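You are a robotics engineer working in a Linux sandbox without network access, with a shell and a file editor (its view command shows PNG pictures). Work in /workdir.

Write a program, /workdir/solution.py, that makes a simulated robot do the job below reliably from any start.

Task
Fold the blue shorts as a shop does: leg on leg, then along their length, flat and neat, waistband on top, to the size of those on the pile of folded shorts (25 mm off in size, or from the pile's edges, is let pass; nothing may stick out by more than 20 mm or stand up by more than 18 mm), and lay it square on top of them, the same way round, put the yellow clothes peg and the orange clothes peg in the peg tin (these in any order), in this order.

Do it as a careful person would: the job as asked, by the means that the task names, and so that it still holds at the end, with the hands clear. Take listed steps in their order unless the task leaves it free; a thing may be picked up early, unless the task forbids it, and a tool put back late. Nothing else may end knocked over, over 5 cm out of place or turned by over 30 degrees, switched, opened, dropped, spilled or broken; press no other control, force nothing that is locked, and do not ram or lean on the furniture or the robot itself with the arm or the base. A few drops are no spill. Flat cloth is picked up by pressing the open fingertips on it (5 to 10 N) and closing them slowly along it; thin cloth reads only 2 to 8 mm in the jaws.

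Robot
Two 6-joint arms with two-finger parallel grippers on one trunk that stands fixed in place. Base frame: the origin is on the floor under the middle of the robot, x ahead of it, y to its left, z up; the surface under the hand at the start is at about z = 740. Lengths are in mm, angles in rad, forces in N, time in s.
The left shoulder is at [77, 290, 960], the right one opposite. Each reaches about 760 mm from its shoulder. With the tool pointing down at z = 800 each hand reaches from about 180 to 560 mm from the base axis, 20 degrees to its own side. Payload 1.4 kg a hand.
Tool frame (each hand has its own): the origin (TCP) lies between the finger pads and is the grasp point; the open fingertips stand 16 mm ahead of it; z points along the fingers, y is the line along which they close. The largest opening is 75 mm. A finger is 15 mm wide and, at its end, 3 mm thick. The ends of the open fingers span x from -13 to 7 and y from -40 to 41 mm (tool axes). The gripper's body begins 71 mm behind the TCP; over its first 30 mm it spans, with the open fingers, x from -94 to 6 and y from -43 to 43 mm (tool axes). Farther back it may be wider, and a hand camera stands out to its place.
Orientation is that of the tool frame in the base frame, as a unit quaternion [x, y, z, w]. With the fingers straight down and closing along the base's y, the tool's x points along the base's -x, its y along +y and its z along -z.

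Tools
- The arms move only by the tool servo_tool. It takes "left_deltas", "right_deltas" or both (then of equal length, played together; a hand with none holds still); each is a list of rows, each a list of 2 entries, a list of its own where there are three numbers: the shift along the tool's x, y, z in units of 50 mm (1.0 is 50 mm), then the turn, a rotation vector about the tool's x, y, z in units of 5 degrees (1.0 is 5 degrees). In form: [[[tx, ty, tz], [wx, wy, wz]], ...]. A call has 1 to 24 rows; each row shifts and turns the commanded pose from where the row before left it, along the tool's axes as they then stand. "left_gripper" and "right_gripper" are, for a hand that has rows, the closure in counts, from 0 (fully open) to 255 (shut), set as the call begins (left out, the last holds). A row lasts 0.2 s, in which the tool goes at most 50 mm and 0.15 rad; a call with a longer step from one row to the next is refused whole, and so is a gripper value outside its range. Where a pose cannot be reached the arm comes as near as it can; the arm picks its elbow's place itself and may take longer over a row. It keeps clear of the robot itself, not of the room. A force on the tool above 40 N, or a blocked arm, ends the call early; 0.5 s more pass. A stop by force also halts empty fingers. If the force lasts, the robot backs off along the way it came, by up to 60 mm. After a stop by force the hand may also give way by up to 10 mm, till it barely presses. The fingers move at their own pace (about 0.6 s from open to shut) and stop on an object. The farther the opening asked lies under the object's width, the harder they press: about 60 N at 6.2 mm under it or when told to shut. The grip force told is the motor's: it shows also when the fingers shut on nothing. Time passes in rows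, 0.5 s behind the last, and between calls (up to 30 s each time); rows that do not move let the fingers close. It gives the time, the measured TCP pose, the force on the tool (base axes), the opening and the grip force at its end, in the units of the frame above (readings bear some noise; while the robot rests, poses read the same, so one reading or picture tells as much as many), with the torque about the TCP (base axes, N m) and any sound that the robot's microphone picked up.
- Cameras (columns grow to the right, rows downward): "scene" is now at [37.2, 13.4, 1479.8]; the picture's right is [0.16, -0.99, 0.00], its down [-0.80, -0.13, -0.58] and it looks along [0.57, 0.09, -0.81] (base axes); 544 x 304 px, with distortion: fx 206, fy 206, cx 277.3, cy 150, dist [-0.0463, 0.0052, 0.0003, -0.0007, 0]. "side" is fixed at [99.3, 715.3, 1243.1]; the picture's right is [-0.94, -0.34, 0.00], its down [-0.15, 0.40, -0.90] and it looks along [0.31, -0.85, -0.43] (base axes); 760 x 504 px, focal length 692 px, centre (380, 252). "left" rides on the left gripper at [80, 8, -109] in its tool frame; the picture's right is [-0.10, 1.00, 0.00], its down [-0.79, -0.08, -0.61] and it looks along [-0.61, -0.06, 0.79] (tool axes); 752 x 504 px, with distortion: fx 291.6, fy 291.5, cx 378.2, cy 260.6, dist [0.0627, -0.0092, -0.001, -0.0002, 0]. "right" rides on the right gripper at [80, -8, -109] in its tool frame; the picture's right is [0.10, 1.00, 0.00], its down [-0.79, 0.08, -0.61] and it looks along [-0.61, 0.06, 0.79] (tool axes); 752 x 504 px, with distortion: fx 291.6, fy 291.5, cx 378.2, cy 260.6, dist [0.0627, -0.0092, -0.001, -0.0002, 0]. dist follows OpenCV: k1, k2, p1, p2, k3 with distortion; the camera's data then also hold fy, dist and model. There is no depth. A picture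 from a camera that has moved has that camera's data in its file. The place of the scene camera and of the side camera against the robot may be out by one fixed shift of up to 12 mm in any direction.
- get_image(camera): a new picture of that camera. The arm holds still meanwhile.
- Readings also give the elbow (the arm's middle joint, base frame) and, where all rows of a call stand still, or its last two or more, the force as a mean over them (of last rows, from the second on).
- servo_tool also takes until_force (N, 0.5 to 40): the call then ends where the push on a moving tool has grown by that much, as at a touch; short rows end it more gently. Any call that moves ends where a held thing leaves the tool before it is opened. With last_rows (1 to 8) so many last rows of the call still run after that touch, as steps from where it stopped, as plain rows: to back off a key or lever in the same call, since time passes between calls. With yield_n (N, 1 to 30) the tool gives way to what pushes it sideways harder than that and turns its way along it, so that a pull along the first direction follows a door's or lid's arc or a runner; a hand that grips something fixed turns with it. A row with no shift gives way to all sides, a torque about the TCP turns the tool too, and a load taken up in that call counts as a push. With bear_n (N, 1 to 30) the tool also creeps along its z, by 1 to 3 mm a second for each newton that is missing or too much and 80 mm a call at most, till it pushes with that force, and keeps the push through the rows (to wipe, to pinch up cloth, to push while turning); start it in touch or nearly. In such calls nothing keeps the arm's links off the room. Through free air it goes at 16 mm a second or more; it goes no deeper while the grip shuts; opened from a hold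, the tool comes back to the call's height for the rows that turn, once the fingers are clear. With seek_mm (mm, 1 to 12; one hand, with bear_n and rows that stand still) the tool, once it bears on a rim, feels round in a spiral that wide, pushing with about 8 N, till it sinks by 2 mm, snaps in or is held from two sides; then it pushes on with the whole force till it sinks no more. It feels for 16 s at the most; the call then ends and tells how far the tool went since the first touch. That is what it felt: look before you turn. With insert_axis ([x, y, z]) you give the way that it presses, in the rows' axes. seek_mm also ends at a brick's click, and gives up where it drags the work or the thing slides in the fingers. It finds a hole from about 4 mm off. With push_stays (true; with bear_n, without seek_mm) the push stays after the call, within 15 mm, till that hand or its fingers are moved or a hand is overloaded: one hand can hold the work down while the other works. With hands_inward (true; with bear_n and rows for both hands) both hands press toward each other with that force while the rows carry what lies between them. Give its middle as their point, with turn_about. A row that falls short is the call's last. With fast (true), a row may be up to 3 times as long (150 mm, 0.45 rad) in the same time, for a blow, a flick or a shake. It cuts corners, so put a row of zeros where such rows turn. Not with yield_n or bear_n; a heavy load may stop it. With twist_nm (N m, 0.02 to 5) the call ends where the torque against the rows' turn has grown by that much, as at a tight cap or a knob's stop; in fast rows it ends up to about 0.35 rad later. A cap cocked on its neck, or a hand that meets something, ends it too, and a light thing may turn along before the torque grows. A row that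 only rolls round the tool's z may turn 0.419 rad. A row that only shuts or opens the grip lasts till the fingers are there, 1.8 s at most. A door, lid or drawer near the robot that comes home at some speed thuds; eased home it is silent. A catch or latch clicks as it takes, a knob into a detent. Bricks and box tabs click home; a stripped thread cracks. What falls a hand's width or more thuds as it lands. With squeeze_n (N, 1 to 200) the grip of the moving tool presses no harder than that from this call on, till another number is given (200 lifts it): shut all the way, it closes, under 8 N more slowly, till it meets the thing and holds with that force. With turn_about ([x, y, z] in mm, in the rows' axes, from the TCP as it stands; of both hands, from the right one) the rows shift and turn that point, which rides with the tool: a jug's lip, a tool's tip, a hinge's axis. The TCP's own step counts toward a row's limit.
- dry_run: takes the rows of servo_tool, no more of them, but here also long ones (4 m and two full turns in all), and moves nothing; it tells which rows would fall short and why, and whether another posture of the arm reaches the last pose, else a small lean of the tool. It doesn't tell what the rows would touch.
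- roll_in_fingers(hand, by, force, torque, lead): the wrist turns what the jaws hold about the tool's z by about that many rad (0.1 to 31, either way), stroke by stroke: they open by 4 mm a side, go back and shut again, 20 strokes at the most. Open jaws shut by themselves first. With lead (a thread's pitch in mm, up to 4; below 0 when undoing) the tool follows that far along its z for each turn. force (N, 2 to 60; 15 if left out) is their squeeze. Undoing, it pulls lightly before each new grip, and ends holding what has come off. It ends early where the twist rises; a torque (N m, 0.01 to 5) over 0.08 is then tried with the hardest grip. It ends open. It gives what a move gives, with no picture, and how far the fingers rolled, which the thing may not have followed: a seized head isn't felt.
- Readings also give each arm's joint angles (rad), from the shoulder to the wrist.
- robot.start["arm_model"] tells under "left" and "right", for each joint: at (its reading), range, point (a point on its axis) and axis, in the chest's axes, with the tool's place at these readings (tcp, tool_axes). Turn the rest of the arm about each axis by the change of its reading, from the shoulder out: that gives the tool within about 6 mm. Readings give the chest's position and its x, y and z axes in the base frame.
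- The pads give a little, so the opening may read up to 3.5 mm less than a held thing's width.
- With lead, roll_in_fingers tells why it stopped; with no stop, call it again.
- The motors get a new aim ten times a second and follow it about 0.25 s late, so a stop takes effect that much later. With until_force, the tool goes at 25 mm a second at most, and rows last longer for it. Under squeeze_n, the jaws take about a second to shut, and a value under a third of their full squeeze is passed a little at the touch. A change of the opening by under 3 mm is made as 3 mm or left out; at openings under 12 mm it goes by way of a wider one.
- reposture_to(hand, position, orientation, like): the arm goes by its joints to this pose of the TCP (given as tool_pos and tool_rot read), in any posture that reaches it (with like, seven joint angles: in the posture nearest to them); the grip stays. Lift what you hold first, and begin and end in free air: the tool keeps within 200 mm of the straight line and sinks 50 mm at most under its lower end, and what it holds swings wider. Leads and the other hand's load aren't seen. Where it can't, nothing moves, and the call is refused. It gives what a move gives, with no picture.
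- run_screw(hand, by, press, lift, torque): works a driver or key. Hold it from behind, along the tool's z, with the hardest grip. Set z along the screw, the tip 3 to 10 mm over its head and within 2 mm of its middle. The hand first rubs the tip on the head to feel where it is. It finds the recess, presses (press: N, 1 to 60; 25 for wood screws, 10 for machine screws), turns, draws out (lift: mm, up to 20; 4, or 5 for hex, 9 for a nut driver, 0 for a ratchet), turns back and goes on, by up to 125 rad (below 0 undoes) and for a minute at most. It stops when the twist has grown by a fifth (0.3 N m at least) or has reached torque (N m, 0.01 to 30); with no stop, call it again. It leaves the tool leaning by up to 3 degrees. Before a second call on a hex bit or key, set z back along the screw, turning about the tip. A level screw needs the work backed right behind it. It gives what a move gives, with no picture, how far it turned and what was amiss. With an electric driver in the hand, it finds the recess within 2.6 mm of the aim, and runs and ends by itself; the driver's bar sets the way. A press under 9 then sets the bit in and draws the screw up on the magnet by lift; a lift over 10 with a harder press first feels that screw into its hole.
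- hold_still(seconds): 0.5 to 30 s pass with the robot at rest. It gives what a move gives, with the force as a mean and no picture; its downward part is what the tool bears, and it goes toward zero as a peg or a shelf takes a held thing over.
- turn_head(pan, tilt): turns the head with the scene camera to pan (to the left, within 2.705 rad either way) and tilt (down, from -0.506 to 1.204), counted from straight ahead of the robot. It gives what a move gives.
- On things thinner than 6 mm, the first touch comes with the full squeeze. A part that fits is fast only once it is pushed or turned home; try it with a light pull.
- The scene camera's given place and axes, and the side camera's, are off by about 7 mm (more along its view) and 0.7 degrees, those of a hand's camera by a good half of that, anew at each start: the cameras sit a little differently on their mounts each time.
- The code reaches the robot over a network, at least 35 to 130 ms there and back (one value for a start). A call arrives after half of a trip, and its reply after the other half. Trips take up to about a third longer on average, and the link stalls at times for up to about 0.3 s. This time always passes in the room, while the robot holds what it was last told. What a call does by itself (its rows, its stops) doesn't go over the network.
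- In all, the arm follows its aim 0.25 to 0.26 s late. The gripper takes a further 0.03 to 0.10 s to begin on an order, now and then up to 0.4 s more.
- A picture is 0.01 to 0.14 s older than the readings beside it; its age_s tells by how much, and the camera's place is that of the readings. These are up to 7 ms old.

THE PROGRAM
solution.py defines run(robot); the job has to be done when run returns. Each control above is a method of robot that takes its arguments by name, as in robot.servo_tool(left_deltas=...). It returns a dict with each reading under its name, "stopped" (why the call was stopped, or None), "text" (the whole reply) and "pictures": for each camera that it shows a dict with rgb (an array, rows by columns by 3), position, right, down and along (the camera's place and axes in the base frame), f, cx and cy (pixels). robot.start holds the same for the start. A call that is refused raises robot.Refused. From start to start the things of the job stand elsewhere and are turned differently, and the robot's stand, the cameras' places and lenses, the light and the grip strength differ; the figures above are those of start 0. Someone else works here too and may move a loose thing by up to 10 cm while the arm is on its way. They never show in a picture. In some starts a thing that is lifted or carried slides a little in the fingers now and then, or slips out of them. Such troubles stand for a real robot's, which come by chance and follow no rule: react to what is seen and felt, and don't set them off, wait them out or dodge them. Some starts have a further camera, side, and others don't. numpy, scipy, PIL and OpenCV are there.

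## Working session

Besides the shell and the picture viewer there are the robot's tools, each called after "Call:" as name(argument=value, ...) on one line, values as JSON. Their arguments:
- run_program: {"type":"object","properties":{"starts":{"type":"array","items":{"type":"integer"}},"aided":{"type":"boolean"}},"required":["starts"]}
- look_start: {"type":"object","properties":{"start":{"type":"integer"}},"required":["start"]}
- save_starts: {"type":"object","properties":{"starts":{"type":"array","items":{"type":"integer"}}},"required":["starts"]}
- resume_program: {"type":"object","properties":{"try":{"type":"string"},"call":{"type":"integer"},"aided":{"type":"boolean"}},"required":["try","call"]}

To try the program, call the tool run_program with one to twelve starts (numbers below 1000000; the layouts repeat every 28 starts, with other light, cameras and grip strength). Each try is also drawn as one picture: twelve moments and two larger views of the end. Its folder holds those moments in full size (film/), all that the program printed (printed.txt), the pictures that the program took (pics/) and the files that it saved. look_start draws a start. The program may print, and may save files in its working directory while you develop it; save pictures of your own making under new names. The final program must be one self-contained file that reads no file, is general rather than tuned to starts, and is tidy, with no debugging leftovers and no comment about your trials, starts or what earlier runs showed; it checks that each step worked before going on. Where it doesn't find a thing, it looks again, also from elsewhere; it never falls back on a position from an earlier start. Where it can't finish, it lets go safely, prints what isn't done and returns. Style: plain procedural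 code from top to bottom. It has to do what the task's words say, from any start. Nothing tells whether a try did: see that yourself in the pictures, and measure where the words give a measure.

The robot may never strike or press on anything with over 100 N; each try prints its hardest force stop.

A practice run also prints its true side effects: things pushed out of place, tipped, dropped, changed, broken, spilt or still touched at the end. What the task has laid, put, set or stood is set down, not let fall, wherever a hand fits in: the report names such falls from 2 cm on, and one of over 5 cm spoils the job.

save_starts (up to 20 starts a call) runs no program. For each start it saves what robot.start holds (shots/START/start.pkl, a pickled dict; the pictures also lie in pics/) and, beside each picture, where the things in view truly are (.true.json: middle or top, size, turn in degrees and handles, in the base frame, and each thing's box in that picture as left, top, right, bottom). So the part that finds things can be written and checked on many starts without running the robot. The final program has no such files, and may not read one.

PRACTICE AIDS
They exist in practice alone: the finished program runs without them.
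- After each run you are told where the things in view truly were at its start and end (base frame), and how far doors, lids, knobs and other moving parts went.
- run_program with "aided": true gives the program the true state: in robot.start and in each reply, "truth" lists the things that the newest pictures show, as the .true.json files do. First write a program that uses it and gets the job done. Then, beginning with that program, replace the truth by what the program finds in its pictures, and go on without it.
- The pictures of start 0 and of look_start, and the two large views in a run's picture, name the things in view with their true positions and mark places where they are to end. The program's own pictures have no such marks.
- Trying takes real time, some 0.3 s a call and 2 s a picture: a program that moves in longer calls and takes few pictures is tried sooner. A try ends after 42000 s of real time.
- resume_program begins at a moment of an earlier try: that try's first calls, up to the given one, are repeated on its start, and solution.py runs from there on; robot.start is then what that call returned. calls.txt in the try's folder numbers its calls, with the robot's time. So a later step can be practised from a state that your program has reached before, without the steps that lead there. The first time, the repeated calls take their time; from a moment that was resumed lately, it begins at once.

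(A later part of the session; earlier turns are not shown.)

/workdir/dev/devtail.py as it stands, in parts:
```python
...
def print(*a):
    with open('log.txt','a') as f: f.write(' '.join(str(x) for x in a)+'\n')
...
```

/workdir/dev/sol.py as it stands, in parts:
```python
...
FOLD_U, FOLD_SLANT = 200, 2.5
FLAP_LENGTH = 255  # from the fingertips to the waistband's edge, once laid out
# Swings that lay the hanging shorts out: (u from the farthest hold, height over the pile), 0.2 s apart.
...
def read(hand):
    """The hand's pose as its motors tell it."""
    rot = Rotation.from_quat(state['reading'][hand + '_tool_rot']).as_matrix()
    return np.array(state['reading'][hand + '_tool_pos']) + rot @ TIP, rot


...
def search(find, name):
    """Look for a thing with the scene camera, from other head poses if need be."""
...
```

```bash
cd /workdir/dev; sed -n 330,640p sol.py
```

```text
    for tolerance in (20, 4):
        q = least_squares(gaps, q, loss='cauchy', f_scale=tolerance, x_scale=[1, 1, 0.2, 1], max_nfev=40).x
    return (q[:3], q[3] / 500, edge) if (gaps(q) < 15).mean() > 0.6 and abs(q[3] - 500) < 40 else None


def find_flat_shorts(picture):
    return find_cloth(picture, 'blue', CLOTH_Z, FLAT_SHORTS, free_scale=True)


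def find_halved_shorts(picture):
    return find_cloth(picture, 'blue', HALVED_Z, LEG_ON_LEG)


def find_pile(picture):
    return find_cloth(picture, 'red', PILE_EDGE_Z, PILE)


def find_peg(picture, colour, area=TABLE_AREA, step=2.0):
    """Frame of the bright, slim patch of the colour that is most like a peg, or None."""
    rgb, xy = top_view(picture, TABLE_Z + 9, area, step)
    mask = cv2.morphologyEx(coloured(rgb, colour), cv2.MORPH_CLOSE, np.ones((int(8 / step) | 1,) * 2))
    best, least = None, 2.5
    for patch in patches(mask)[:12]:
        points = xy[tuple(patch.T)].astype(np.float32)
        hull = cv2.convexHull(points)
        if cv2.contourArea(hull) < 500:
            continue
        moments = cv2.moments(hull)
        heading = np.degrees(np.arctan2(2 * moments['mu11'], moments['mu20'] - moments['mu02'])) / 2
        local = within(np.array([0, 0, heading]), points)
        length, width = np.ptp(local, axis=0)
        middle = (local.min(0) + local.max(0)) / 2
        frame = np.array([*point((0, 0, heading), *middle, 0)[:2], heading])
        u, v = np.moveaxis(abs(within(frame, xy)), -1, 0)
        inside = (u < length / 2) & (v < width / 2)
        ring = (u < length / 2 + 14) & (v < width / 2 + 14) & ~inside
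        bright = np.nanpercentile(rgb[inside][:, 0], 85)
        cost = (abs(length - 78) / 20 + max(width - 30, 0) / 6 + max(170 - bright, 0) / 25
                + 2 * (1 - coloured(rgb[ring], 'table').mean()))
        if cost < least:
            best, least = frame, cost
    return best


def find_tin(picture, area=TABLE_AREA, step=2.0):
    """Middle of the tin, from its silhouette on the plane of its rim, or None."""
    rgb, xy = top_view(picture, RIM_Z, area, step)
    evidence = coloured(rgb, 'tin').astype(np.float32) - coloured(rgb, 'table')
    eye = picture['position']
    shrink = (eye[2] - RIM_Z) / (eye[2] - TABLE_Z)
    angles = np.linspace(0, 2 * np.pi, 48)
    rim = TIN_RADIUS * np.stack([np.cos(angles), np.sin(angles)], -1)
    place, half = xy.mean((0, 1)), int(85 / step)
    for _ in range(3):
        foot = (0.94 * rim + place - eye[:2]) * shrink + eye[:2] - place
        body = np.zeros((2 * half + 1,) * 2, np.uint8)
        cv2.fillConvexPoly(body, cv2.convexHull(np.int32(np.round(np.vstack([rim, foot])[:, ::-1] / step + half))), 1)
        ring = cv2.dilate(body, cv2.getStructuringElement(cv2.MORPH_ELLIPSE, (int(28 / step) | 1,) * 2)) - body
        scores = [cv2.filter2D(evidence, -1, k / np.float32(k.sum()), borderType=cv2.BORDER_CONSTANT)
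                  for k in (body, ring)]
        score = np.minimum(scores[0], 0.5 + scores[0] / 2) - 0.6 * scores[1]
        best = np.unravel_index(score.argmax(), score.shape)
        place = xy[best]
    return place if scores[0][best] > 0.35 and scores[1][best] < -0.15 else None


def search(find, name):
    """Look for a thing with the scene camera, from other head poses if need be."""
    for view in (HEAD_VIEWS[0],) + HEAD_VIEWS:
        if view != state['head']:
            state['robot'].turn_head(pan=view[0], tilt=view[1])
            state['head'] = view
        found = find(look('scene'))
        if found is not None:
            return found
        stand_aside()
    raise Failed('cannot find ' + name)


# ---------------------------------------------------------------- calibrating

def align_hand_camera(hand):
    """With blue cloth behind the open fingers, put the camera where it sees their tips in place."""
    picture = look(hand)
    tip, rot = read(hand)
    misses = []
    for side in (-1, 1):
        expected = pixel(picture, tip + rot @ [4.3, side * (opening(hand) / 2 + 2), 2])
        column, row = np.round(expected).astype(int) - 25
        rows, columns = np.nonzero(coloured(picture['rgb'][row:row + 60, column:column + 51], 'blue') == 0)
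        if len(rows) and rows.min() > 0:
            misses.append([column + columns[rows < rows.min() + 3].mean(), row + rows.min()] - expected)
    if len(misses) == 2 and np.linalg.norm(misses[0] - misses[1]) < 10:
        depth = (tip - picture['position']) @ picture['axes'][2]
        state['camera error'][hand][:2] -= np.mean(misses, 0) * depth / picture['f']


def edge_view(hand, colour, z):
    """The hand's pose, its camera's place, and weighted rays from there to the edge of the cloth."""
    picture = look(hand)
    tip, rot = read(hand)
    edge, real = cloth_edge(picture, colour, z, around(tip, 400), 1.5)
    points = np.column_stack([edge, np.full(len(edge), z)])
    rays = points - picture['position']
    lengths = np.linalg.norm(rays, axis=1)
    weights = 250 * abs(rays[:, 2]) / lengths ** 2
    usable = real & (weights > 0.15)
    if colour == 'red':
        # The thick pile shows its true outline only from above, and only ahead of the fingers.
        usable &= (abs(rays[:, 2]) > 0.56 * lengths) & (pixel(picture, points)[:, 1] < pixel(picture, tip)[1] - 25)
    return tip, rot, picture['position'], rays[usable], weights[usable]


def locate_hand(hand, views, z, outline, frame, doubt):
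    """Learn how the hand truly stands from its views of a known outline. Doubt is its likely offset."""
    count = sum(len(view[-1]) for view in views)
    if count < 40:
        return False

    def gaps(q):
        parts = []
        for tip, rot, eye, rays, weights in views:
            skew = rot @ Rotation.from_rotvec(q[3:], degrees=True).as_matrix() @ rot.T
            eye, rays = tip + q[:3] + skew @ (eye - tip), rays @ skew.T
            parts.append(off_outline(within(frame, eye + rays * (z - eye[2]) / rays[:, 2:]), outline) * weights)
        return np.concatenate(parts)

    def misfit(q, tolerance):
        robust = tolerance * np.sqrt(np.log1p((gaps(q) / tolerance) ** 2))
        return np.concatenate([robust * np.sqrt(30 * len(views) / count), q / [*doubt, 2.2, 2.2, 2.2]])

    q = np.zeros(6)
    for tolerance in (20, 6, 2):
        q = least_squares(misfit, q, args=(tolerance,), x_scale=[4, 4, 4, 1, 1, 1], max_nfev=40).x
    if (gaps(q) < 4).mean() < 0.6 or np.linalg.norm(q[:3]) > 55 or np.linalg.norm(q[3:]) > 10:
        return False
    state['hand error'][hand] = q[:3], Rotation.from_rotvec(q[3:], degrees=True).as_matrix()
    return True


def locate_from(stations, width, colour, z, outline, frame, doubt):
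    """Take the hands through these poses and locate them there, else from higher up and farther back."""
    views = {hand: [] for hand in stations[0]}
    for poses in stations:
        go(poses, 100, grip=width)
        lost = list(poses)
        for _ in range(3):
            set_fingers(lost, width)
            for hand in tuple(lost):
                seen = views[hand] + [edge_view(hand, colour, z)]
                if locate_hand(hand, seen, z, outline, frame, doubt):
                    views[hand] = seen
                    lost.remove(hand)
            if not lost:
                break
            shift(lost, np.array([-25, 0, 30]), 45)
    return all(views.values())


# ---------------------------------------------------------------- leg on leg

def hem_in_view(frame):
    rgb, _ = top_view(look('scene'), TABLE_Z, (-16, -6, -280, 280), 2.0, frame)
    return coloured(rgb, 'table').mean() > 0.5


def slide_shorts_out(frame):
    """Press on the shorts with both hands and slide them away from the robot's platform."""
    slide = np.array([max(243 - frame[0], 30), 0, 0])
    spots = {LEFT: point(frame, 400, 165, CLOTH_Z), RIGHT: point(frame, 400, -165, CLOTH_Z)}
    poses = {hand: (spot, leaning(hand, spot + slide, 0)) for hand, spot in spots.items()}
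    go({hand: (p + [-40, 0, 150], r) for hand, (p, r) in poses.items()}, 100)
    press(poses, 75, 18)
    shift(HANDS, slide, 15)
    shift(HANDS, np.array([-20, 0, 110]), 45)
    stand_aside()


def survey_flat_shorts():
    """Their frame, once they lie clear of the platform. Their size tells the scene camera's height."""
    scale = search(find_flat_shorts, 'the flat blue shorts')[1]
    height = state['robot'].start['pictures']['scene']['position'][2] - CLOTH_Z
    state['camera error']['scene'][2] += height * (1 / scale - 1)
    for slides_left in (2, 1, 0):
        frame = search(find_flat_shorts, 'the flat blue shorts')[0]
        if hem_in_view(frame) or not slides_left:
            return frame
        slide_shorts_out(frame)


def pinch_hem(frame, rot):
    """Gather the left leg's hem near its corner. One finger starts off the edge, so that both plies come along."""
    for u, least in ((18, 2.9), (18, 2.9), (24, 2.9), (14, 0.7), (28, 0.7)):
        press({LEFT: (point(frame, u, 280, CLOTH_Z), rot)}, 54, 19)
        pinch([LEFT])
        if opening(LEFT) > least:
            return
        set_fingers([LEFT], 54)
        shift([LEFT], np.array([0, 0, 55]), 45)
    raise Failed('cannot pinch the hem')


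def across_rotation(frame, u, z, roll, stretch):
    """The least tilt, and its rotation, in which the left hand reaches the far leg's outer edge."""
    for tilt in (0, 10, 15, 20, 25, 30, 35):
        rot = downward(frame[2] - 90, tilt)
        if reachable(LEFT, as_read(LEFT, (point(frame, u, -296, z), rot @ turn('x', roll))), stretch):
            break
    return tilt, rot


def smooth_hem(frame):
    """The pinched corner stays standing. Spread the fingers behind it: the lower holds, the other strokes."""
    rot = across_rotation(frame, 100, 790, 7, 498)[1]
    for u in (100, 68):
        press({LEFT: (point(frame, u, -290, HALVED_Z), rot @ turn('x', 7))}, 18, 18)
        start = fingertips(LEFT)
        for width, back in ((37, 17), (56, 25), (75, 34)):
            shift([LEFT], (start + turn('z', frame[2]) @ [-back, 4, 0] - fingertips(LEFT)) * [1, 1, 0], grip=width)
        go({LEFT: (as_true(LEFT, state['aim'][LEFT])[0], rot @ turn('x', -4))})
        shift([LEFT], np.array([0, 0, 65]))


def locate_at_hem(frame, tilt):
    """The left hand's errors where it will let go and where it will pinch, or None."""
    go({LEFT: (point(frame, 70, 170, 820), downward(frame[2]))}, 100, grip=40)
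    set_fingers([LEFT], 40)
    align_hand_camera(LEFT)
    errors = []
    for v, rot in ((-295, downward(frame[2] - 90, tilt)), (285, downward(frame[2] + 90, tilt))):
        go({LEFT: (point(frame, 50, 0, 850), downward(frame[2]))}, 100)
        pose = point(frame, 35, v, 805), rot
        if not locate_from([{LEFT: pose}], 40, 'blue', CLOTH_Z, FLAT_SHORTS, frame, (12, 12, 8)):
            go({LEFT: (point(frame, 50, 0, 950), downward(frame[2]))}, 100)
            return None
        errors.append(state['hand error'][LEFT])
    return errors


def fold_leg_on_leg():
    for _ in range(3):
        frame = survey_flat_shorts()
        heading, tilt = frame[2], across_rotation(frame, 85, 790, 0, 492)[0]
        errors = locate_at_hem(frame, tilt)
        if errors:
            break
        stand_aside()
    else:
        raise Failed('the hand camera does not see the hem where it should be')
    state['camera error']['scene'][:2] -= (errors[0][0] + errors[1][0])[:2] / 2

    # A low arc that bulges forward keeps the leg taut, so that it lands without pleats.
    pinch_hem(frame, downward(heading + 90, tilt))
    end = point(frame, 50, -within(frame, fingertips(LEFT))[1] - 2, CLOTH_Z + 38)
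    state['hand error'][LEFT] = errors[0]
    start = as_true(LEFT, state['aim'][LEFT])[0]
    arc = []
    for s in np.linspace(0, 1, 25)[1:]:
        tip = start + (end - start) * s + turn('z', heading) @ [80 * np.sin(np.pi * s) ** 0.8, 0, 0]
        tip[2] = CLOTH_Z + np.interp(s, [0, 0.04, 0.1, 0.17, 0.25, 0.42, 0.93, 1], [0, 36, 59, 69, 69, 56, 54, 44])
        arc.append((tip, downward(heading + 90 - 180 * min(1, 2 * s) ** 0.8, tilt * abs(2 * s - 1))))
    follow({LEFT: arc}, 149)
    settle(LEFT, end, 2)
    shift([LEFT], np.array([0, 0, CLOTH_Z + 12 - fingertips(LEFT)[2]]), 12)
    set_fingers([LEFT], 30)
    shift([LEFT], np.array([0, 0, 65]))
    smooth_hem(frame)
    go({LEFT: (np.array([330, 200, 950.0]), downward(-40, 10))}, 100)
    stand_aside()


# ---------------------------------------------------------------- along the length, onto the pile

def holding(frame, u, z, pitch, right_tilt):
    """Both hands' poses on a line across the frame, the fingers pitched forward by pitch.

    The right hand is tilted only as far as its reach needs, to keep its camera over the cloth.
    The left turns with the pitch to point along its arm, which lets it reach farthest.
    """
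    forward = turn('y', -pitch)
    rots = {LEFT: turn('z', -np.interp(pitch, [60, 90], [0, 12])) @ forward @ downward(-90, 33),
            RIGHT: forward @ downward(85, right_tilt)}
    return {hand: (point(frame, u, state['grips'][hand], z), turn('z', frame[2]) @ rots[hand]) for hand in HANDS}


def sagged(waypoints):
    return {hand: [(w[hand][0] + state['sag'][hand], w[hand][1]) for w in waypoints] for hand in HANDS}


def carry(waypoints, step):
    return follow(sagged(waypoints), step)


def over_pile(pile, u, z, pitch, right_tilt=-8, stretch=506):
    """Holding poses within reach: the left hand may pitch more and the right less, else u is cut short."""
    def reaches(hand, pose):
        return reachable(hand, as_read(hand, (pose[0] + state['sag'][hand], pose[1])), stretch)

    for u in np.arange(u, u - 300, -4):
        lefts = [holding(pile, u, z, p, right_tilt)[LEFT] for p in np.arange(pitch, 91, 5)]
        left = next((pose for pose in lefts if reaches(LEFT, pose)), None)
        if left:
            rights = [holding(pile, u, z, p, right_tilt)[RIGHT] for p in np.arange(pitch, 25, -5)]
            return {LEFT: left, RIGHT: next((pose for pose in rights if reaches(RIGHT, pose)), rights[0])}
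    raise Failed('the pile is out of reach')


def allow_for_sag(poses, axes):
    """Add what the hands miss the poses by to their later aims, sideways alike for both."""
    misses = np.array([poses[hand][0] - fingertips(hand) for hand in HANDS])
    misses[:, 1] = misses[:, 1].mean()
```

```bash
cd /workdir/dev; sed -n 640,925p sol.py
```

```text
    misses[:, 1] = misses[:, 1].mean()
    for hand, miss in zip(HANDS, misses):
        state['sag'][hand] = np.clip(state['sag'][hand] + miss * axes, -40, 40)


def pinch_across(fold, tilt, hands):
    """Gather both legs in each of the hands. The opening tells one leg from two; with one, try farther in."""
    for attempts_left in (3, 2, 1, 0):
        spots = holding(fold, 0, HALVED_Z - 2, 0, tilt)
        press({hand: spots[hand] for hand in hands}, 75, 22)
        for hand in hands:
            missing = 9 - state['reading'][hand + '_wrist_force'][2]
            if missing > 1:
                shift([hand], np.array([0, 0, -min(3 * missing, 14)]))
        pinch(hands)
        hands = [hand for hand in hands if opening(hand) < 5.5]
        if not hands or not attempts_left:
            break
        set_fingers(hands, 75)
        for hand in hands:
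            state['grips'][hand] += {LEFT: -10, RIGHT: 14}[hand]
    if min(map(opening, HANDS)) < 1:
        raise Failed('cannot pinch the shorts across')


def lift_halved_shorts(pile):
    """Lift them by their cross fold, so that waist and hem hang down side by side."""
    frame, _, edge = search(find_halved_shorts, 'the shorts lying leg on leg')
    outline = cv2.approxPolyDP(edge.astype(np.float32), 2, True)[:, 0]
    local = within(frame, edge)
    crease = np.median(local[(abs(local[:, 0] - 225) < 25) & (local[:, 1] > -100), 1])
    fold = np.array([*point(frame, FOLD_U, crease, 0)[:2], frame[2] + FOLD_SLANT])
    state['grips'] = {LEFT: -25, RIGHT: -242}
    state['sag'] = {hand: np.zeros(3) for hand in HANDS}

    # Locate the empty hands over the pile, in the posture in which they will lay the shorts down.
    stations = [over_pile(pile, 20, z, 50, 0) for z in (890, 830)]
    if not locate_from(stations, 10, 'red', PILE_EDGE_Z, PILE, pile, (6, 6, 12)):
        print('The hand cameras did not both match the pile.')
    errors_at_pile = dict(state['hand error'])
    go(stations[0], 100)

    state['hand error'].update({hand: (np.zeros(3), np.eye(3)) for hand in HANDS})
    tilt = next((t for t in (15, 20, 25, 30) if reachable(RIGHT, holding(fold, 0, 835, 0, t)[RIGHT])), 35)
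    if not locate_from([holding(fold, 0, 835, 0, tilt)], 75, 'blue', HALVED_Z, outline, np.zeros(3), (2.5, 8, 5)):
        print('The hand cameras did not both match the shorts.')
    weak = HANDS
    for attempts_left in (2, 1, 0):
        pinch_across(fold, tilt, weak)
        # Pinching draws the hands together. Aiming them a little too far apart keeps the fold taut.
        middle = within(fold, (fingertips(LEFT) + fingertips(RIGHT)) / 2)[1]
        half = (state['grips'][LEFT] - state['grips'][RIGHT]) / 2 + 3
        state['grips'] = {LEFT: middle + half, RIGHT: middle - half}
        carry([holding(fold, 0, 800, 0, tilt), holding(fold, 0, 880, 12, tilt - 2)], 40)
        weak = [hand for hand in HANDS if opening(hand) < 4.3]
        if not weak or not attempts_left:
            break
        carry([holding(fold, 0, 760, 0, tilt)], 30)
        set_fingers(weak, 75)
    carry([holding(fold, 0, 950, 25, tilt - 5), holding(fold - [0, 110, 0], 0, 1090, 45, tilt - 15)], 40)
    state['hand error'].update(errors_at_pile)


def lay_out(pile):
    """Swing the hanging ends out over the pile's far edge, then draw the fold back to its near edge."""
    reach = within(pile, over_pile(pile, 220, 962, 85)[LEFT][0])[0]
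    far, swing = (reach, LOW_SWING) if reach > 215 else (min(reach, 150), LONG_SWING)

    def swung(u, height, stretch=506):
        return over_pile(pile, far + u, PILE_Z + height, np.interp(height, [70, 200, 300], [70, 85, 90]), -8, stretch)

    ready = swung(*swing[0])
    carry([ready] * 4, 40)
    allow_for_sag(ready, [0, 1, 1])
    carry([ready] * 5, 40)
    for stretch in range(506, 470, -6):
        path = [swung(u, height, stretch) for u, height in swing[1:]]
        if 'every row is in reach' in state['robot'].dry_run(**deltas(row_poses(sagged(path), 149)))['text']:
            break
    carry(path, 149)
    near = over_pile(pile, 28, PILE_Z + 30, 50)
    carry([over_pile(pile, min(far - 50, 85), PILE_Z + 60, 55), near], 20)
    allow_for_sag(near, [1, 1, 1])


def blue_over_pile(pile):
    """Where the scene camera sees blue at the packet's height, and that grid's u and v."""
    rgb, uv = top_view(look('scene'), PILE_Z + 16, (-80, 420, -420, 120), 2.0, pile)
    return cv2.morphologyEx(coloured(rgb, 'blue'), cv2.MORPH_OPEN, np.ones((3, 3))) > 0, uv[:, 0, 0], uv[0, :, 1]


def measure_waistband(blue, u, v):
    """The u of its edge (median and least; the hidden lower ply adds 10 mm) and the v of its left end."""
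    band = (u > 220) & (u < 245)
    left = np.median(np.where(blue, v, -420).max(1)[band])
    edge = np.where(blue, u[:, None] + 10, -80).max(0)[abs(v - np.clip(left, -60, 60) + 95) < 70]
    return np.median(edge), edge.min(), left


def fold_onto_pile():
    pile = search(find_pile, 'the pile of folded shorts')[0]
    lift_halved_shorts(pile)
    seen = find_pile(look('scene'))
    if seen is not None and np.linalg.norm(seen[0][:2] - pile[:2]) > 15:
        pile = seen[0]
    for attempts_left in (2, 1, 0):
        if min(map(opening, HANDS)) < 1:
            raise Failed('the shorts slipped out of the fingers')
        lay_out(pile)
        waist, shortest, left = measure_waistband(*blue_over_pile(pile))
        print(f'Laid out: waistband at {waist:.0f} (least {shortest:.0f}), left edge at {left:.0f}.')
        if not attempts_left or waist > 255 and shortest > 240 and (abs(left) < 45 or attempts_left < 2):
            break
        state['sag'] = {hand: sag * [0, 1, 0] for hand, sag in state['sag'].items()}
        carry([over_pile(pile, 40, 900, 70), over_pile(pile, 40, 1080, 85)], 35)

    # Share any odd length between the pile's near and far edge. Drawing one hand back farther than the
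    # other turns the waistband's left end onto the pile's edge.
    extra = waist - within(pile, (fingertips(LEFT) + fingertips(RIGHT)) / 2)[0] - FLAP_LENGTH
    middle, twist = 14 - np.clip(0.7 * extra, -10, 14), np.clip(0.4 * (left + 2), -15, 15)
    ends = {LEFT: middle + twist, RIGHT: middle - twist}
    down = {hand: over_pile(pile, min(u, 32), PILE_Z + 11, 48, 5)[hand] for hand, u in ends.items()}
    carry([down], 12)
    for _ in range(2):
        allow_for_sag(down, [1, 1, 0.3])
        carry([down], 12)
    set_fingers(HANDS, 22)
    shift(HANDS, turn('z', pile[2]) @ [-45, 0, 55], 15)
    shift(HANDS, np.array([-30, 0, 90]), 45)
    stand_aside()
    waist, shortest, left = measure_waistband(*blue_over_pile(pile))
    print(f'On the pile: waistband at {waist:.0f} (least {shortest:.0f}), left edge at {left:.0f}.')
    return abs(waist - PILE[2][0]) < 25 and waist - shortest < 25 and abs(left) < 25


# ---------------------------------------------------------------- the pegs

def peg_pose(peg, z):
    """Fingers across the peg, leaning back near the platform and forward near the pile."""
    heading = (peg[2] + 90) % 180 - 90
    if peg[0] < 235:
        heading = np.clip(heading, -35, 35)
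    options = [(point((*peg[:2], h), -15, 0, z), downward(h, tilt))
               for tilt in (12 if peg[0] > 320 else -6, 25) for h in (heading, heading - np.copysign(180, heading))]
    return next(((tip, rot) for tip, rot in options if reachable(RIGHT, (np.array([*tip[:2], 800]), rot))), options[0])


def holds_peg():
    return 10 < opening(RIGHT) < 30 and state['reading']['right_gripper_force'] > 5


def peg_view(peg, z):
    """As for the grip, but far enough ahead for the hand camera to see past the platform."""
    tip, rot = peg_pose(peg, z)
    return np.maximum(tip, [255, -np.inf, 0]), rot


def peg_ahead(picture, colour):
    """From the fingertips to the middle of the peg between them, judged by the end that the camera sees."""
    tip, rot = read(RIGHT)
    heading = np.degrees(np.arctan2(-rot[1, 0], -rot[0, 0]))
    rgb, uv = top_view(picture, tip[2] + 15, (-80, 20, -20, 20), 1.0, (*tip[:2], heading))
    along = uv[coloured(rgb, colour) > 0][:, 0]
    ahead = np.clip(np.percentile(along, 1) + PEG_LENGTH / 2, -35, 30) if len(along) > 100 else 4
    return ahead, turn('z', heading)[:, 0]


def pick_up_peg(colour, peg):
    """Gives the height of the fingertips at the grip, or None if the peg is not in the hand."""
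    go({RIGHT: peg_view(peg, 880)}, 100, grip=45)
    for _ in range(4):
        go({RIGHT: peg_view(peg, 820)}, 100)
        seen = find_peg(look(RIGHT), colour, around(peg, 170), 1.0)
        if seen is None:
            return None
        peg, moved = seen, np.linalg.norm(seen[:2] - peg[:2])
        if moved < 35:
            break
    go({RIGHT: peg_view(peg, 780)})
    seen = find_peg(look(RIGHT), colour, around(peg, 100), 1.0)
    if seen is None or np.linalg.norm(seen[:2] - peg[:2]) > 20:
        return None
    goal = peg_pose(seen, 772)[0]
    for attempts_left in (2, 1, 0):
        settle(RIGHT, goal, 3)
        shift([RIGHT], np.array([0, 0, -36]), 8)
        ahead, direction = peg_ahead(look(RIGHT), colour)
        if ahead > -10 or not attempts_left:
            break
        goal += ahead * direction
        shift([RIGHT], np.array([0, 0, 36]))
    set_fingers([RIGHT], 0, squeeze_n=25)
    z = fingertips(RIGHT)[2]
    return z if holds_peg() and shift([RIGHT], np.array([0, 0, 42])) and holds_peg() else None


def lies_in_tin(picture, colour, tin):
    rgb, xy = top_view(picture, TABLE_Z + 14, around(tin, 50), 1.0)
    return coloured(rgb, colour)[np.linalg.norm(xy - tin, axis=-1) < 42].sum() > 250


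def set_peg_down(z):
    """Lower the fingertips slowly to z and let go. They shut again on the way up, to catch on nothing."""
    shift([RIGHT], np.array([0, 0, z - fingertips(RIGHT)[2]]), 3)
    set_fingers([RIGHT], 33)
    shift([RIGHT], np.array([0, 0, 35]), 8)
    shift([RIGHT], np.array([0, 0, 55]), 15, grip=12)


def set_peg_in_tin(colour, tin, z, side):
    """Carry the peg low, lift it over the rim and let go just above the tin's floor."""
    rot = downward(0, 8 if tin[0] > 320 else -6)
    here = fingertips(RIGHT)
    way = np.array([*(tin - here[:2]), 0])
    rise = here + way * max(0, 1 - 125 / np.linalg.norm(way))
    held = state['aim'][RIGHT][1]
    if not follow({RIGHT: [(rise, held), (np.array([*rise[:2], z + 80]), held), (np.array([*tin, z + 80]), rot)]}, 45):
        return False
    for _ in range(4):
        picture = look(RIGHT)
        seen = find_tin(picture, around(tin, 170), 1.0)
        if seen is None or not holds_peg():
            return False
        if np.linalg.norm(seen - tin) < 25:
            break
        tin = seen
        go({RIGHT: (np.array([*tin, z + 80]), rot)})
    come_down_to(RIGHT, np.array([seen[0] - peg_ahead(picture, colour)[0] - 8, seen[1] + side, z + 66]))
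    set_peg_down(z + 15)
    return not holds_peg() and lies_in_tin(look(RIGHT), colour, seen)


def put_peg_away(colour, side):
    for _ in range(5):
        tin = search(find_tin, 'the peg tin')
        if lies_in_tin(look('scene'), colour, tin):
            return True
        peg = search(lambda picture: find_peg(picture, colour), f'the {colour} peg')
        z = pick_up_peg(colour, peg)
        above = state['aim'][RIGHT]
        done = z is not None and set_peg_in_tin(colour, tin, z, side)
        if holds_peg():
            go({RIGHT: (above[0] + [0, 0, 40], above[1])})
            set_peg_down((z or TABLE_Z) + 5)
        shift([RIGHT], np.array([0, 0, max(890 - fingertips(RIGHT)[2], 0)]), 45)
        stand_aside([RIGHT])
        if done or lies_in_tin(look('scene'), colour, tin):
            return True
    return False


# ---------------------------------------------------------------- the job

def let_go():
    """Lower whatever is still held, open the fingers and take the hands away."""
    busy = [hand for hand in HANDS if 1 < opening(hand) < 25]
    if busy:
        shift(busy, np.array([0, 0, min(0, 755 - min(fingertips(hand)[2] for hand in busy))]), until_force=18)
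    set_fingers(HANDS, 35)
    shift(HANDS, np.array([0, 0, 90]))
    stand_aside()


def fold_shorts():
    fold_leg_on_leg()
    return fold_onto_pile()


def run(robot):
    state.update({'robot': robot, 'reading': robot.start, 'head': None,
                  'camera error': {camera: np.zeros(3) for camera in ('scene', *HANDS)},
                  'hand error': {hand: (np.zeros(3), np.eye(3)) for hand in HANDS}})
    state['aim'] = {hand: read(hand) for hand in HANDS}
    stand_aside()
    steps = (('the blue shorts folded square on the pile', fold_shorts),
             ('the yellow peg in the tin', lambda: put_peg_away('yellow', -10)),
             ('the orange peg in the tin', lambda: put_peg_away('orange', 14)))
    for name, step in steps:
        try:
            print('Done:' if step() else 'Not done:', name)
        except (Failed, robot.Refused) as reason:
            print(f'Not done: {name} ({reason})')
            let_go()
```

```bash
cd /workdir/dev; cat devtail.py; echo ------; cat m2.py; echo -----; cat mt.sh; echo ----; cat ev.py
```

```text
# ---- development logging
import traceback,re
np.set_printoptions(precision=1,suppress=True,linewidth=200)
def print(*a):
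    with open('log.txt','a') as f: f.write(' '.join(str(x) for x in a)+'\n')
def _st(tag,hands=HANDS):
    r=state['reading']
    print(tag,'t=%.0f'%r['time_s'],*[f"| {h[0]} {fingertips(h).round().astype(int)} d={(read(h)[0]-state['aim'][h][0]).round().astype(int)} Fz={r[h+'_wrist_force'][2]:.0f} w={opening(h)}" for h in hands])
def _truth(name='blue shorts'):
    return next((t for t in state.get('truth') or [] if t['name']==name and 'centre' in t),None)
def look(camera):
    r=state['robot'].get_image(camera=camera); state['truth']=r.get('truth')
    for t in r.get('truth') or []:
        if t['name']=='folded red shorts' and 'centre' in t: state['tpile']=np.array([*point((*t['centre'][:2],t['yaw']+90),-139,158,0)[:2],t['yaw']+90])
    return corrected(r['pictures'][camera],camera)
def _rep(tag,frame=None,full=False):
    t=_truth()
    if t is None: return
    c=np.array(t['own_corners']+[t['neck']]); f=state.get('tpile') if frame is None else frame
    if f is not None: print('   ',tag,'top',t['top_z'],np.c_[within(f,c),c[:,2]].round().astype(int).tolist())
    if f is not None and full:
        c=np.array(t['corners']+[t['centre']]); print('        box',np.c_[within(f,c),c[:,2]].round().astype(int).tolist(),t.get('lies_open'),{k:v for k,v in t.items() if k not in ('name','centre','corners','top_z','own_corners','neck','box','lies_open')})
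def _wrap(name,after):
    f=globals()[name]
    def g(*a,**k):
        r=f(*a,**k); after(r,*a); return r
    globals()[name]=g
_wrap('locate_hand',lambda r,h,*a:print('  locate',h,'red' if a[1]==PILE_EDGE_Z else 'blue',r,state['hand error'][h][0].round(),Rotation.from_matrix(state['hand error'][h][1]).as_rotvec(degrees=True),[len(v[-1]) for v in a[0]]))
_wrap('align_hand_camera',lambda r,h:print('  mount',state['camera error'][h]))
_wrap('survey_flat_shorts',lambda r:(print('flat',r),_rep('true',np.zeros(3))))
_wrap('press',lambda r,p,*a:(_st('press',list(p)),[look(h) for h in p if PRESSPICS]))
_wrap('pinch',lambda r,h:_st('pinch',h))
_wrap('find_halved_shorts',lambda r,p:(print('halved',r and r[0],'scene err',state['camera error']['scene']),_rep('true',np.zeros(3))))
_wrap('find_pile',lambda r,p:print('pile',r and r[0],'true',state.get('tpile')))
_wrap('lift_halved_shorts',lambda r,p:(_st('hang'),print('  grips',np.array(list(state['grips'].values())))))
_wrap('allow_for_sag',lambda r,p,a:_st('sag'))
_wrap('blue_over_pile',lambda r,p:_rep('REP',full=True))
_wrap('peg_ahead',lambda r,*a:print('  peg ahead %.0f'%r[0],'w',opening(RIGHT)))
_wrap('pick_up_peg',lambda r,c,p:_st(f'pick {c} {p} {r}',[RIGHT]))
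_wrap('set_peg_in_tin',lambda r,c,t,*a:print('  set',r,t,*[np.array((_truth(n) or {}).get('centre',[0])) for n in (c+' clothes peg','peg tin')]))
_follow=follow
def follow(*a,**k):
    t0=state['reading']['time_s']; r=_follow(*a,**k); x=state['reading']['text']
    if 'out of reach' in x: print('   !!',[l[:200] for l in x.split('\n') if 'out of reach' in l],[np.round(apart(state['aim'][h],read(h)),2).tolist() for h in HANDS])
    elif max(apart(state['aim'][h],read(h))[0] for h in a[0])>55: print('   ??',[np.round(apart(state['aim'][h],read(h)),2).tolist() for h in HANDS],[l[:160] for l in x.split('\n') if not re.match(r'(time_s|left_|right_|chest|head|left joints|right joints)',l)][:3])
    return r
_wrap('set_fingers',lambda r,h,w:_st('release',h) if w==22 else None)
class _Dry:
    def __init__(s,r): s.r=r
    def __getattr__(s,n): return getattr(s.r,n)
    def dry_run(s,**k):
        r=s.r.dry_run(**k); print('   dry',r['text'][:200]); return r
    def reposture_to(s,**k):
        print('   REPOSTURE',k['hand'],np.round(apart(state['aim'][k['hand']],read(k['hand'])),2)); return s.r.reposture_to(**k)
_run=run
def run(robot):
    try: _run(_Dry(robot)); _st('end',[])
    except Exception: print(traceback.format_exc())
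PRESSPICS=False
------
"""motion smoke test of sol.py with perception stubbed from the truth"""
import sys,os,numpy as np,cam,mock,clr
np.set_printoptions(precision=0,suppress=True,linewidth=200)
def go(i,path='/workdir/dev/sol.py'):
    S=mock.module(path); T=cam.truth(i); r=mock.Mock(i)
    c=np.array(T['blue shorts']['own_corners'])[:2,:2].mean(0); fl=np.array([max(c[0],215),c[1],0.])
    p=T.get('folded red shorts') or {14:dict(centre=[610,-185],yaw=-88),16:dict(centre=[660,-275],yaw=-88),24:dict(centre=[630,-130],yaw=-88)}[i]; pile=np.array([*S.point((*p['centre'][:2],p['yaw']+90),-139,158,0)[:2],p['yaw']+90])
    peg={k:np.array([*T[k+' clothes peg']['centre'][:2],T[k+' clothes peg']['yaw']]) for k in ('yellow','orange')}
    tin=np.array(T['peg tin']['centre'][:2])
    ol=np.array(S.LEG_ON_LEG,float); e=np.vstack([np.linspace(a,b,30) for a,b in zip(ol,np.roll(ol,-1,0))])+fl[:2]
    S.look=lambda c:(r.get_image(camera=c),None)[1]
    S.find_flat_shorts=lambda p:(fl,1,None); S.find_halved_shorts=lambda p:(fl,1,e); S.find_pile=lambda p:(pile,1,None)
    S.find_peg=lambda p,c,*a:peg[c]; S.find_tin=lambda p,*a:tin; S.hem_in_view=lambda f:True
    S.align_hand_camera=lambda h:S.look(h); S.locate_hand=lambda h,*a:(S.look(h),True)[1]
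    n=[0]
    def mp(p):
        n[0]+=1; return (260 if n[0]==1 else 285,270,25 if n[0]==1 else 0)
    S.measure_waistband=mp; S.blue_over_pile=lambda p:(S.look('scene'),); S.peg_ahead=lambda *a:(-15,np.array([1.,0,0]))
    S.lies_in_tin=lambda *a:False if sys._getframe(1).f_code.co_name=='put_peg_away' else True
    pp=S.pick_up_peg
    def pick(*a):
        r.held=lambda h:20.; return pp(*a)
    S.pick_up_peg=pick
    out=[]; S.print=lambda *a:out.append(' '.join(map(str,a)))
    S.state['tpile']=pile; S.state['truth']=r.start['truth']; S.run(r); [print(o) for o in out if 'Traceback' in o or os.environ.get('V')]
    print(i,'t',round(r.t),'calls',r.n,'pics',r.np,clr.clearance(r.trace,i),[o for o in out if 'Not' in o]); 
    for w in r.warn: print('     ',w)
    return r
if __name__=='__main__':
    for i in map(int,sys.argv[1:]): go(i)
-----
mkdir -p /tmp/mock; cd /tmp/mock; python - "$@" <<'P'
import sys; sys.path.insert(0,'/workdir/dev')
import m2
for i in sys.argv[1:]: m2.go(int(i),'/workdir/solution.py')
P
----
"""ev.py runs... : the packet's extents in the pile's true frame, from the true points"""
import sys,re,glob,ast,numpy as np
R=[]
for d in sorted(sum([glob.glob(f'/workdir/runs/{a}_start*') for a in sys.argv[1:]],[])):
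    try: t=open(d+'/log.txt').read()
    except: continue
    r=re.findall(r'REP top (\S+) (\[.*\])\n +box (\[\[.*?\]\])',t)
    if not r: continue
    s=int(d.split('start')[1]); top=float(r[-1][0]); own=np.array(ast.literal_eval(r[-1][1])); P=np.vstack([own,ast.literal_eval(r[-1][2])])
    e=np.array([P[:,0].min(),P[:,0].max()-278,P[:,1].max(),P[:,1].min()+317]); z=np.array([e[1]-e[0],e[2]-e[3]])
    bad=(abs(e)>25).any() or (abs(z)>25).any() or top>808
    R.append([*e,*z,top]); print(f'{d.split("/")[-1][:3]} {s:4d} L{s%28:<2d} near %4d far %4d left %4d right %4d | len %4d wid %4d | top %d'%(*e,*z,top),'waist2-1 %4d %4d'%tuple(own[2,:2]-own[3,:2]),'hem %4d %4d | %4d %4d'%(*own[0,:2],*own[1,:2]),'n=%d'%(len(r)-1),'BAD' if bad else '')
print('median',np.median(R,0),'mad',1.48*np.median(abs(R-np.median(R,0)),0).round())
```

```bash
cd /workdir/dev; grep -n "def measure_waistband" -A8 sol_034.py; grep -n "Laid out" -A16 sol_034.py | head -40; python ev.py 034; cat ../runs/034_start570/log.txt | head -60
```

```text
706:def measure_waistband(blue, u, v):
707-    """The u of its edge (median and least; the hidden lower ply adds 10 mm) and the v of its left end."""
708-    band = (u > 220) & (u < 245)
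709-    left = np.median(np.where(blue, v, -420).max(1)[band])
710-    edge = np.where(blue, u[:, None] + 10, -80).max(0)[abs(v - np.clip(left, -60, 60) + 95) < 70]
711-    return np.median(edge), edge.min(), left
712-
713-
714-def fold_onto_pile():
725:        print(f'Laid out: waistband at {waist:.0f} (least {shortest:.0f}), left edge at {left:.0f}.')
726-        if (waist > 255 and shortest > 240 and abs(left) < 35) or not attempts_left:
727-            break
728-        state['sag'] = {hand: sag * [0, 1, 0] for hand, sag in state['sag'].items()}
729-        carry([over_pile(pile, 40, 900, 70), over_pile(pile, 40, 1080, 85)], 35)
730-
731-    # Drawing one hand back farther than the other turns the waistband's left end onto the pile's edge.
732-    twist = np.clip(0.4 * (left + 2), -12, 12)
733-    down = {hand: over_pile(pile, u, PILE_Z + 11, 48, 5)[hand] for hand, u in ((LEFT, 14 + twist), (RIGHT, 14 - twist))}
734-    carry([down], 12)
735-    for _ in range(2):
736-        allow_for_sag(down, [1, 1, 0.3])
737-        carry([down], 12)
738-    set_fingers(HANDS, 22)
739-    shift(HANDS, turn('z', pile[2]) @ [-45, 0, 55], 15)
740-    shift(HANDS, np.array([-30, 0, 90]), 45)
741-    stand_aside()
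034  561 L1  near   -5 far   -6 left   -3 right    1 | len   -1 wid   -4 | top 803 waist2-1  -14   -2 hem  205 -316 |  196 -295 n=1 
034  566 L6  near    2 far    3 left    8 right    0 | len    1 wid    8 | top 800 waist2-1  -13  -17 hem  193 -313 |  179 -317 n=1 
034  569 L9  near  -13 far  -10 left    8 right   -2 | len    3 wid   10 | top 804 waist2-1  -13   -2 hem  184 -319 |  171 -300 n=1 
034  570 L10 near    9 far    6 left   -8 right    7 | len   -3 wid  -15 | top 806 waist2-1  -11  -11 hem  176 -310 |  148 -286 n=1 
034  571 L11 near  -10 far    0 left   -2 right   -8 | len   10 wid    6 | top 803 waist2-1  -10  -17 hem  183 -325 |  156 -300 n=1 
034  572 L12 near    2 far   12 left   -9 right  -18 | len   10 wid    9 | top 799 waist2-1  -17  -16 hem  173 -335 |  157 -308 n=1 
034  576 L16 near   -8 far  -12 left  -11 right  -12 | len   -4 wid    1 | top 798 waist2-1   -5   12 hem  195 -329 |  164 -292 n=1 
034  581 L21 near   29 far   41 left  -27 right    0 | len   12 wid  -27 | top 804 waist2-1   -8  -22 hem  233 -305 |  210 -317 n=3 BAD
034  586 L26 near    3 far    5 left    2 right   -9 | len    2 wid   11 | top 802 waist2-1  -13    8 hem  198 -326 |  172 -324 n=1 
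034  598 L10 near  -12 far   21 left   14 right   16 | len   33 wid   -2 | top 808 waist2-1  -23  -47 hem   94 -285 |   78 -260 n=1 BAD
034  599 L11 near    6 far    9 left   -3 right  -17 | len    3 wid   14 | top 799 waist2-1   -3    8 hem  188 -334 |  140 -319 n=1 
034  614 L26 near   -6 far    8 left   -8 right   -5 | len   14 wid   -3 | top 797 waist2-1  -16  -14 hem  193 -314 |  183 -322 n=1 
median [ -1.5   5.5  -3.   -3.5   3.    3.5 802.5] mad [10.36  8.88  8.88  7.4   8.88  8.88  4.44]
flat [310.6 163.5  -0.3]
    true top 757.0 [[315, -157, 746], [315, 477, 746], [795, 358, 747], [794, -35, 750], [795, 160, 743]]
  mount [-3.2  4.2  0. ]
  locate left blue True [-11.   2.   1.] [-1.   1.  -1.2]
  locate left blue True [0. 5. 4.] [ 2.9  1.1 -3.3]
press t=17 | l [342 449 746] d=[13  5 21] Fz=17 w=53.8
pinch t=20 | l [358 454 746] d=[29 11 21] Fz=14 w=5.5
press t=33 | l [ 413 -129  750] d=[ 6  3 20] Fz=4 w=18.5
press t=40 | l [ 381 -132  751] d=[ 7 -3 21] Fz=3 w=18.3
pile [ 533.3 -155.7    2.8] true [ 535.9 -154.5    3. ]
halved [299.  155.   -2.9] scene err [ 5.4 -3.7 -4.1]
    true top 767.0 [[287, -161, 742], [294, -165, 758], [766, -56, 758], [771, -54, 747], [773, 132, 757]]
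  locate left red True [-22.  17.  12.] [-4.5 -4.2 -1.3]
  locate right red True [-17.   0.  10.] [5.9 1.3 2.1]
  locate left blue True [ 1. -2. -2.] [-1.8 -0.9 -2.5]
  locate right blue True [ 1. 10.  2.] [ 3.5  1.3 -0.5]
press t=59 | l [511 113 745] d=[ 7  1 21] Fz=7 w=75.0 | r [497 -96 746] d=[ 5  7 22] Fz=8 w=75.0
pinch t=67 | l [521 105 745] d=[17 -7 28] Fz=9 w=9.2 | r [503 -93 745] d=[11 10 25] Fz=8 w=6.2
hang t=71 | l [ 472   24 1080] d=[ -8  -3 -24] Fz=-4 w=7.2 | r [ 471 -210 1080] d=[ -2  14 -17] Fz=-2 w=5.3
  grips [ -22.6 -245.6]
pile None true [ 535.9 -154.5    3. ]
sag t=73 | l [ 580 -175 1110] d=[ -2   1 -23] Fz=-4 w=7.0 | r [ 590 -394 1118] d=[ -3   5 -15] Fz=2 w=5.3
   dry every row is in reach
sag t=78 | l [ 565 -180  812] d=[  2   0 -14] Fz=-5 w=6.9 | r [ 582 -396  816] d=[ 8  7 -1] Fz=-2 w=5.1
    REP top 836.0 [[177, -309, 774], [149, -284, 773], [284, -207, 789], [292, -194, 767], [289, -21, 794]]
        box [[21, -270, 804], [284, -207, 789], [290, -15, 785], [28, -16, 804], [136, -146, 786]] 0.28 {}
Laid out: waistband at 284 (least 282), left edge at -10.
sag t=80 | l [ 551 -181  797] d=[8 1 1] Fz=-1 w=7.0 | r [ 564 -401  798] d=[10  3 14] Fz=2 w=5.1
sag t=81 | l [ 549 -180  798] d=[11  0  6] Fz=-2 w=7.0 | r [ 562 -400  796] d=[10  2 17] Fz=3 w=5.1
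release t=82 | l [ 544 -180  796] d=[10 -1  8] Fz=-2 w=21.8 | r [ 562 -400  791] d=[ 9  1 16] Fz=2 w=22.1
    REP top 806.0 [[176, -310, 774], [148, -286, 773], [273, -200, 791], [284, -189, 775], [274, -13, 792]]
        box [[9, -285, 785], [176, -310, 774], [273, -8, 783], [10, -14, 778], [126, -144, 782]] 0.3 {}
On the pile: waistband at 276 (least 270), left edge at -4.
Done: the blue shorts folded square on the pile
  peg ahead 6 w 45.1
pick yellow [ 376.7 -185.     8.4] 738.6473508267757 t=99 | r [ 360 -197  766] d=[-3  1 -8] Fz=-3 w=17.0
  peg ahead 5 w 17.0
  set True [ 440. -288.] [ 441. -294.  752.] [ 443. -288.  765.]
Done: the yellow peg in the tin
  peg ahead 6 w 44.9
pick orange [ 317.2 -255.     2.9] 739.0917539318095 t=128 | r [ 305 -261  770] d=[-1  3 -5] Fz=-3 w=17.0
  peg ahead 4 w 17.0
  set True [ 440. -288.] [ 440. -269.  756.] [ 441. -287.  765.]
Done: the orange peg in the tin
end t=144
```

```bash
cd /workdir/dev; python - <<'P'
import re,glob,numpy as np
R=[]
for d in sorted(glob.glob('/workdir/runs/034_*')):
    t=open(d+'/log.txt').read()
    p=np.array(re.search(r'pile \[(.*?)\]',t).group(1).split(),float)
    i=t.rfind('Laid out'); s=re.findall(r'sag t=\d+ \| l \[(.*?)\].*?\| r \[(.*?)\]',t[:i])[-1]
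    w=float(re.search(r'waistband at (\S+)',t[i:]).group(1))
    a=np.radians(p[2]); u=[(np.array(x.split(),float)[:2]-p[:2])@[np.cos(a),np.sin(a)] for x in s]
    w2=float(re.search(r'On the pile: waistband at (\S+)',t[i:]).group(1))
    print(d[-3:],np.round(u),w,round(w-np.mean(u)),w2); R.append(w-np.mean(u))
print(np.median(R))
P
sed -i "s/S.align_hand_camera=lambda h:S.look(h); S.locate_hand=lambda h,\*a:(S.look(h),True)\[1\]/S.align_hand_camera=lambda h:S.look(h); S.locate_hand=lambda h,*a:True; S.edge_view=lambda h,*a:(S.look(h),[0])/" m2.py; grep -n edge_view m2.py; cat sol.py devtail.py > ../solution.py; bash mt.sh 9 10 11 16
```

```text
561 [28. 32.] 274.0 244 261.0
566 [28. 28.] 281.0 253 274.0
569 [35. 29.] 270.0 238 253.0
570 [30. 37.] 284.0 250 276.0
571 [38. 35.] 284.0 247 272.0
572 [32. 32.] 290.0 258 282.0
576 [33. 30.] 274.0 243 260.0
581 [39. 33.] 264.0 228 256.0
586 [31. 32.] 282.0 251 272.0
598 [30. 35.] 285.0 253 280.0
599 [39. 38.] 286.0 248 278.0
614 [29. 30.] 288.0 258 278.0
248.9601612745513
14:    S.align_hand_camera=lambda h:S.look(h); S.locate_hand=lambda h,*a:True; S.edge_view=lambda h,*a:(S.look(h),[0])
9 t 495 calls 437 pics 116 {'post': (82, 68, 'c'), 'stand': (59, 74, 'c')} ['Not done: the yellow peg in the tin', 'Not done: the orange peg in the tin']
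10 t 482 calls 437 pics 116 {'post': (92, 67, 'c'), 'stand': (54, 70, 'c')} ['Not done: the yellow peg in the tin', 'Not done: the orange peg in the tin']
11 t 485 calls 437 pics 116 {'post': (120, 67, 'c'), 'stand': (49, 70, 'c')} ['Not done: the yellow peg in the tin', 'Not done: the orange peg in the tin']
16 t 487 calls 437 pics 116 {'post': (95, 67, 'c'), 'stand': (46, 70, 'c')} ['Not done: the yellow peg in the tin', 'Not done: the orange peg in the tin']
```

```bash
cd /workdir/dev; sed -i 's/^FLAP_LENGTH = 255/FLAP_LENGTH = 250/' sol.py; sed 's/\[70, 85, 90\]), -8, stretch)/[70, 85, 90]), 3, stretch)/' sol.py > /tmp/s3.py; cat /tmp/s3.py devtail.py > ../solution.py; bash mt.sh 9 10 11 16 26 21; cat sol.py devtail.py > ../solution.py; bash mt.sh 26 21
```

```text
9 t 495 calls 437 pics 116 {'post': (59, 68, 'c'), 'stand': (59, 74, 'c')} ['Not done: the yellow peg in the tin', 'Not done: the orange peg in the tin']
10 t 482 calls 437 pics 116 {'post': (63, 67, 'c'), 'stand': (54, 70, 'c')} ['Not done: the yellow peg in the tin', 'Not done: the orange peg in the tin']
11 t 485 calls 437 pics 116 {'post': (98, 67, 'c'), 'stand': (49, 70, 'c')} ['Not done: the yellow peg in the tin', 'Not done: the orange peg in the tin']
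16 t 486 calls 437 pics 116 {'post': (69, 67, 'c'), 'stand': (46, 70, 'c')} ['Not done: the yellow peg in the tin', 'Not done: the orange peg in the tin']
26 t 483 calls 437 pics 116 {'post': (120, 67, 'c'), 'stand': (65, 70, 'c')} ['Not done: the yellow peg in the tin', 'Not done: the orange peg in the tin']
21 t 485 calls 437 pics 116 {'post': (81, 67, 'c'), 'stand': (58, 70, 'c')} ['Not done: the yellow peg in the tin', 'Not done: the orange peg in the tin']
26 t 483 calls 437 pics 116 {'post': (143, 67, 'c'), 'stand': (65, 70, 'c')} ['Not done: the yellow peg in the tin', 'Not done: the orange peg in the tin']
21 t 485 calls 437 pics 116 {'post': (106, 67, 'c'), 'stand': (58, 70, 'c')} ['Not done: the yellow peg in the tin', 'Not done: the orange peg in the tin']
```

```bash
cd /workdir/dev; sed -i 's/\[70, 85, 90\]), -8, stretch)/[70, 85, 90]), 2, stretch)/' sol.py; grep -n "right_tilt=-8\|, 2, stretch" sol.py; cat sol.py devtail.py > ../solution.py; cp sol.py sol_046.py; bash mt.sh 0 8
```

```text
623:def over_pile(pile, u, z, pitch, right_tilt=-8, stretch=506):
709:        return over_pile(pile, far + u, PILE_Z + height, np.interp(height, [70, 200, 300], [70, 85, 90]), 2, stretch)
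0 t 483 calls 437 pics 116 {'post': (83, 67, 'c'), 'stand': (64, 70, 'c')} ['Not done: the yellow peg in the tin', 'Not done: the orange peg in the tin']
8 t 495 calls 447 pics 116 {'post': (72, 67, 'c'), 'stand': (58, 70, 'c')} ['Not done: the yellow peg in the tin', 'Not done: the orange peg in the tin']
```

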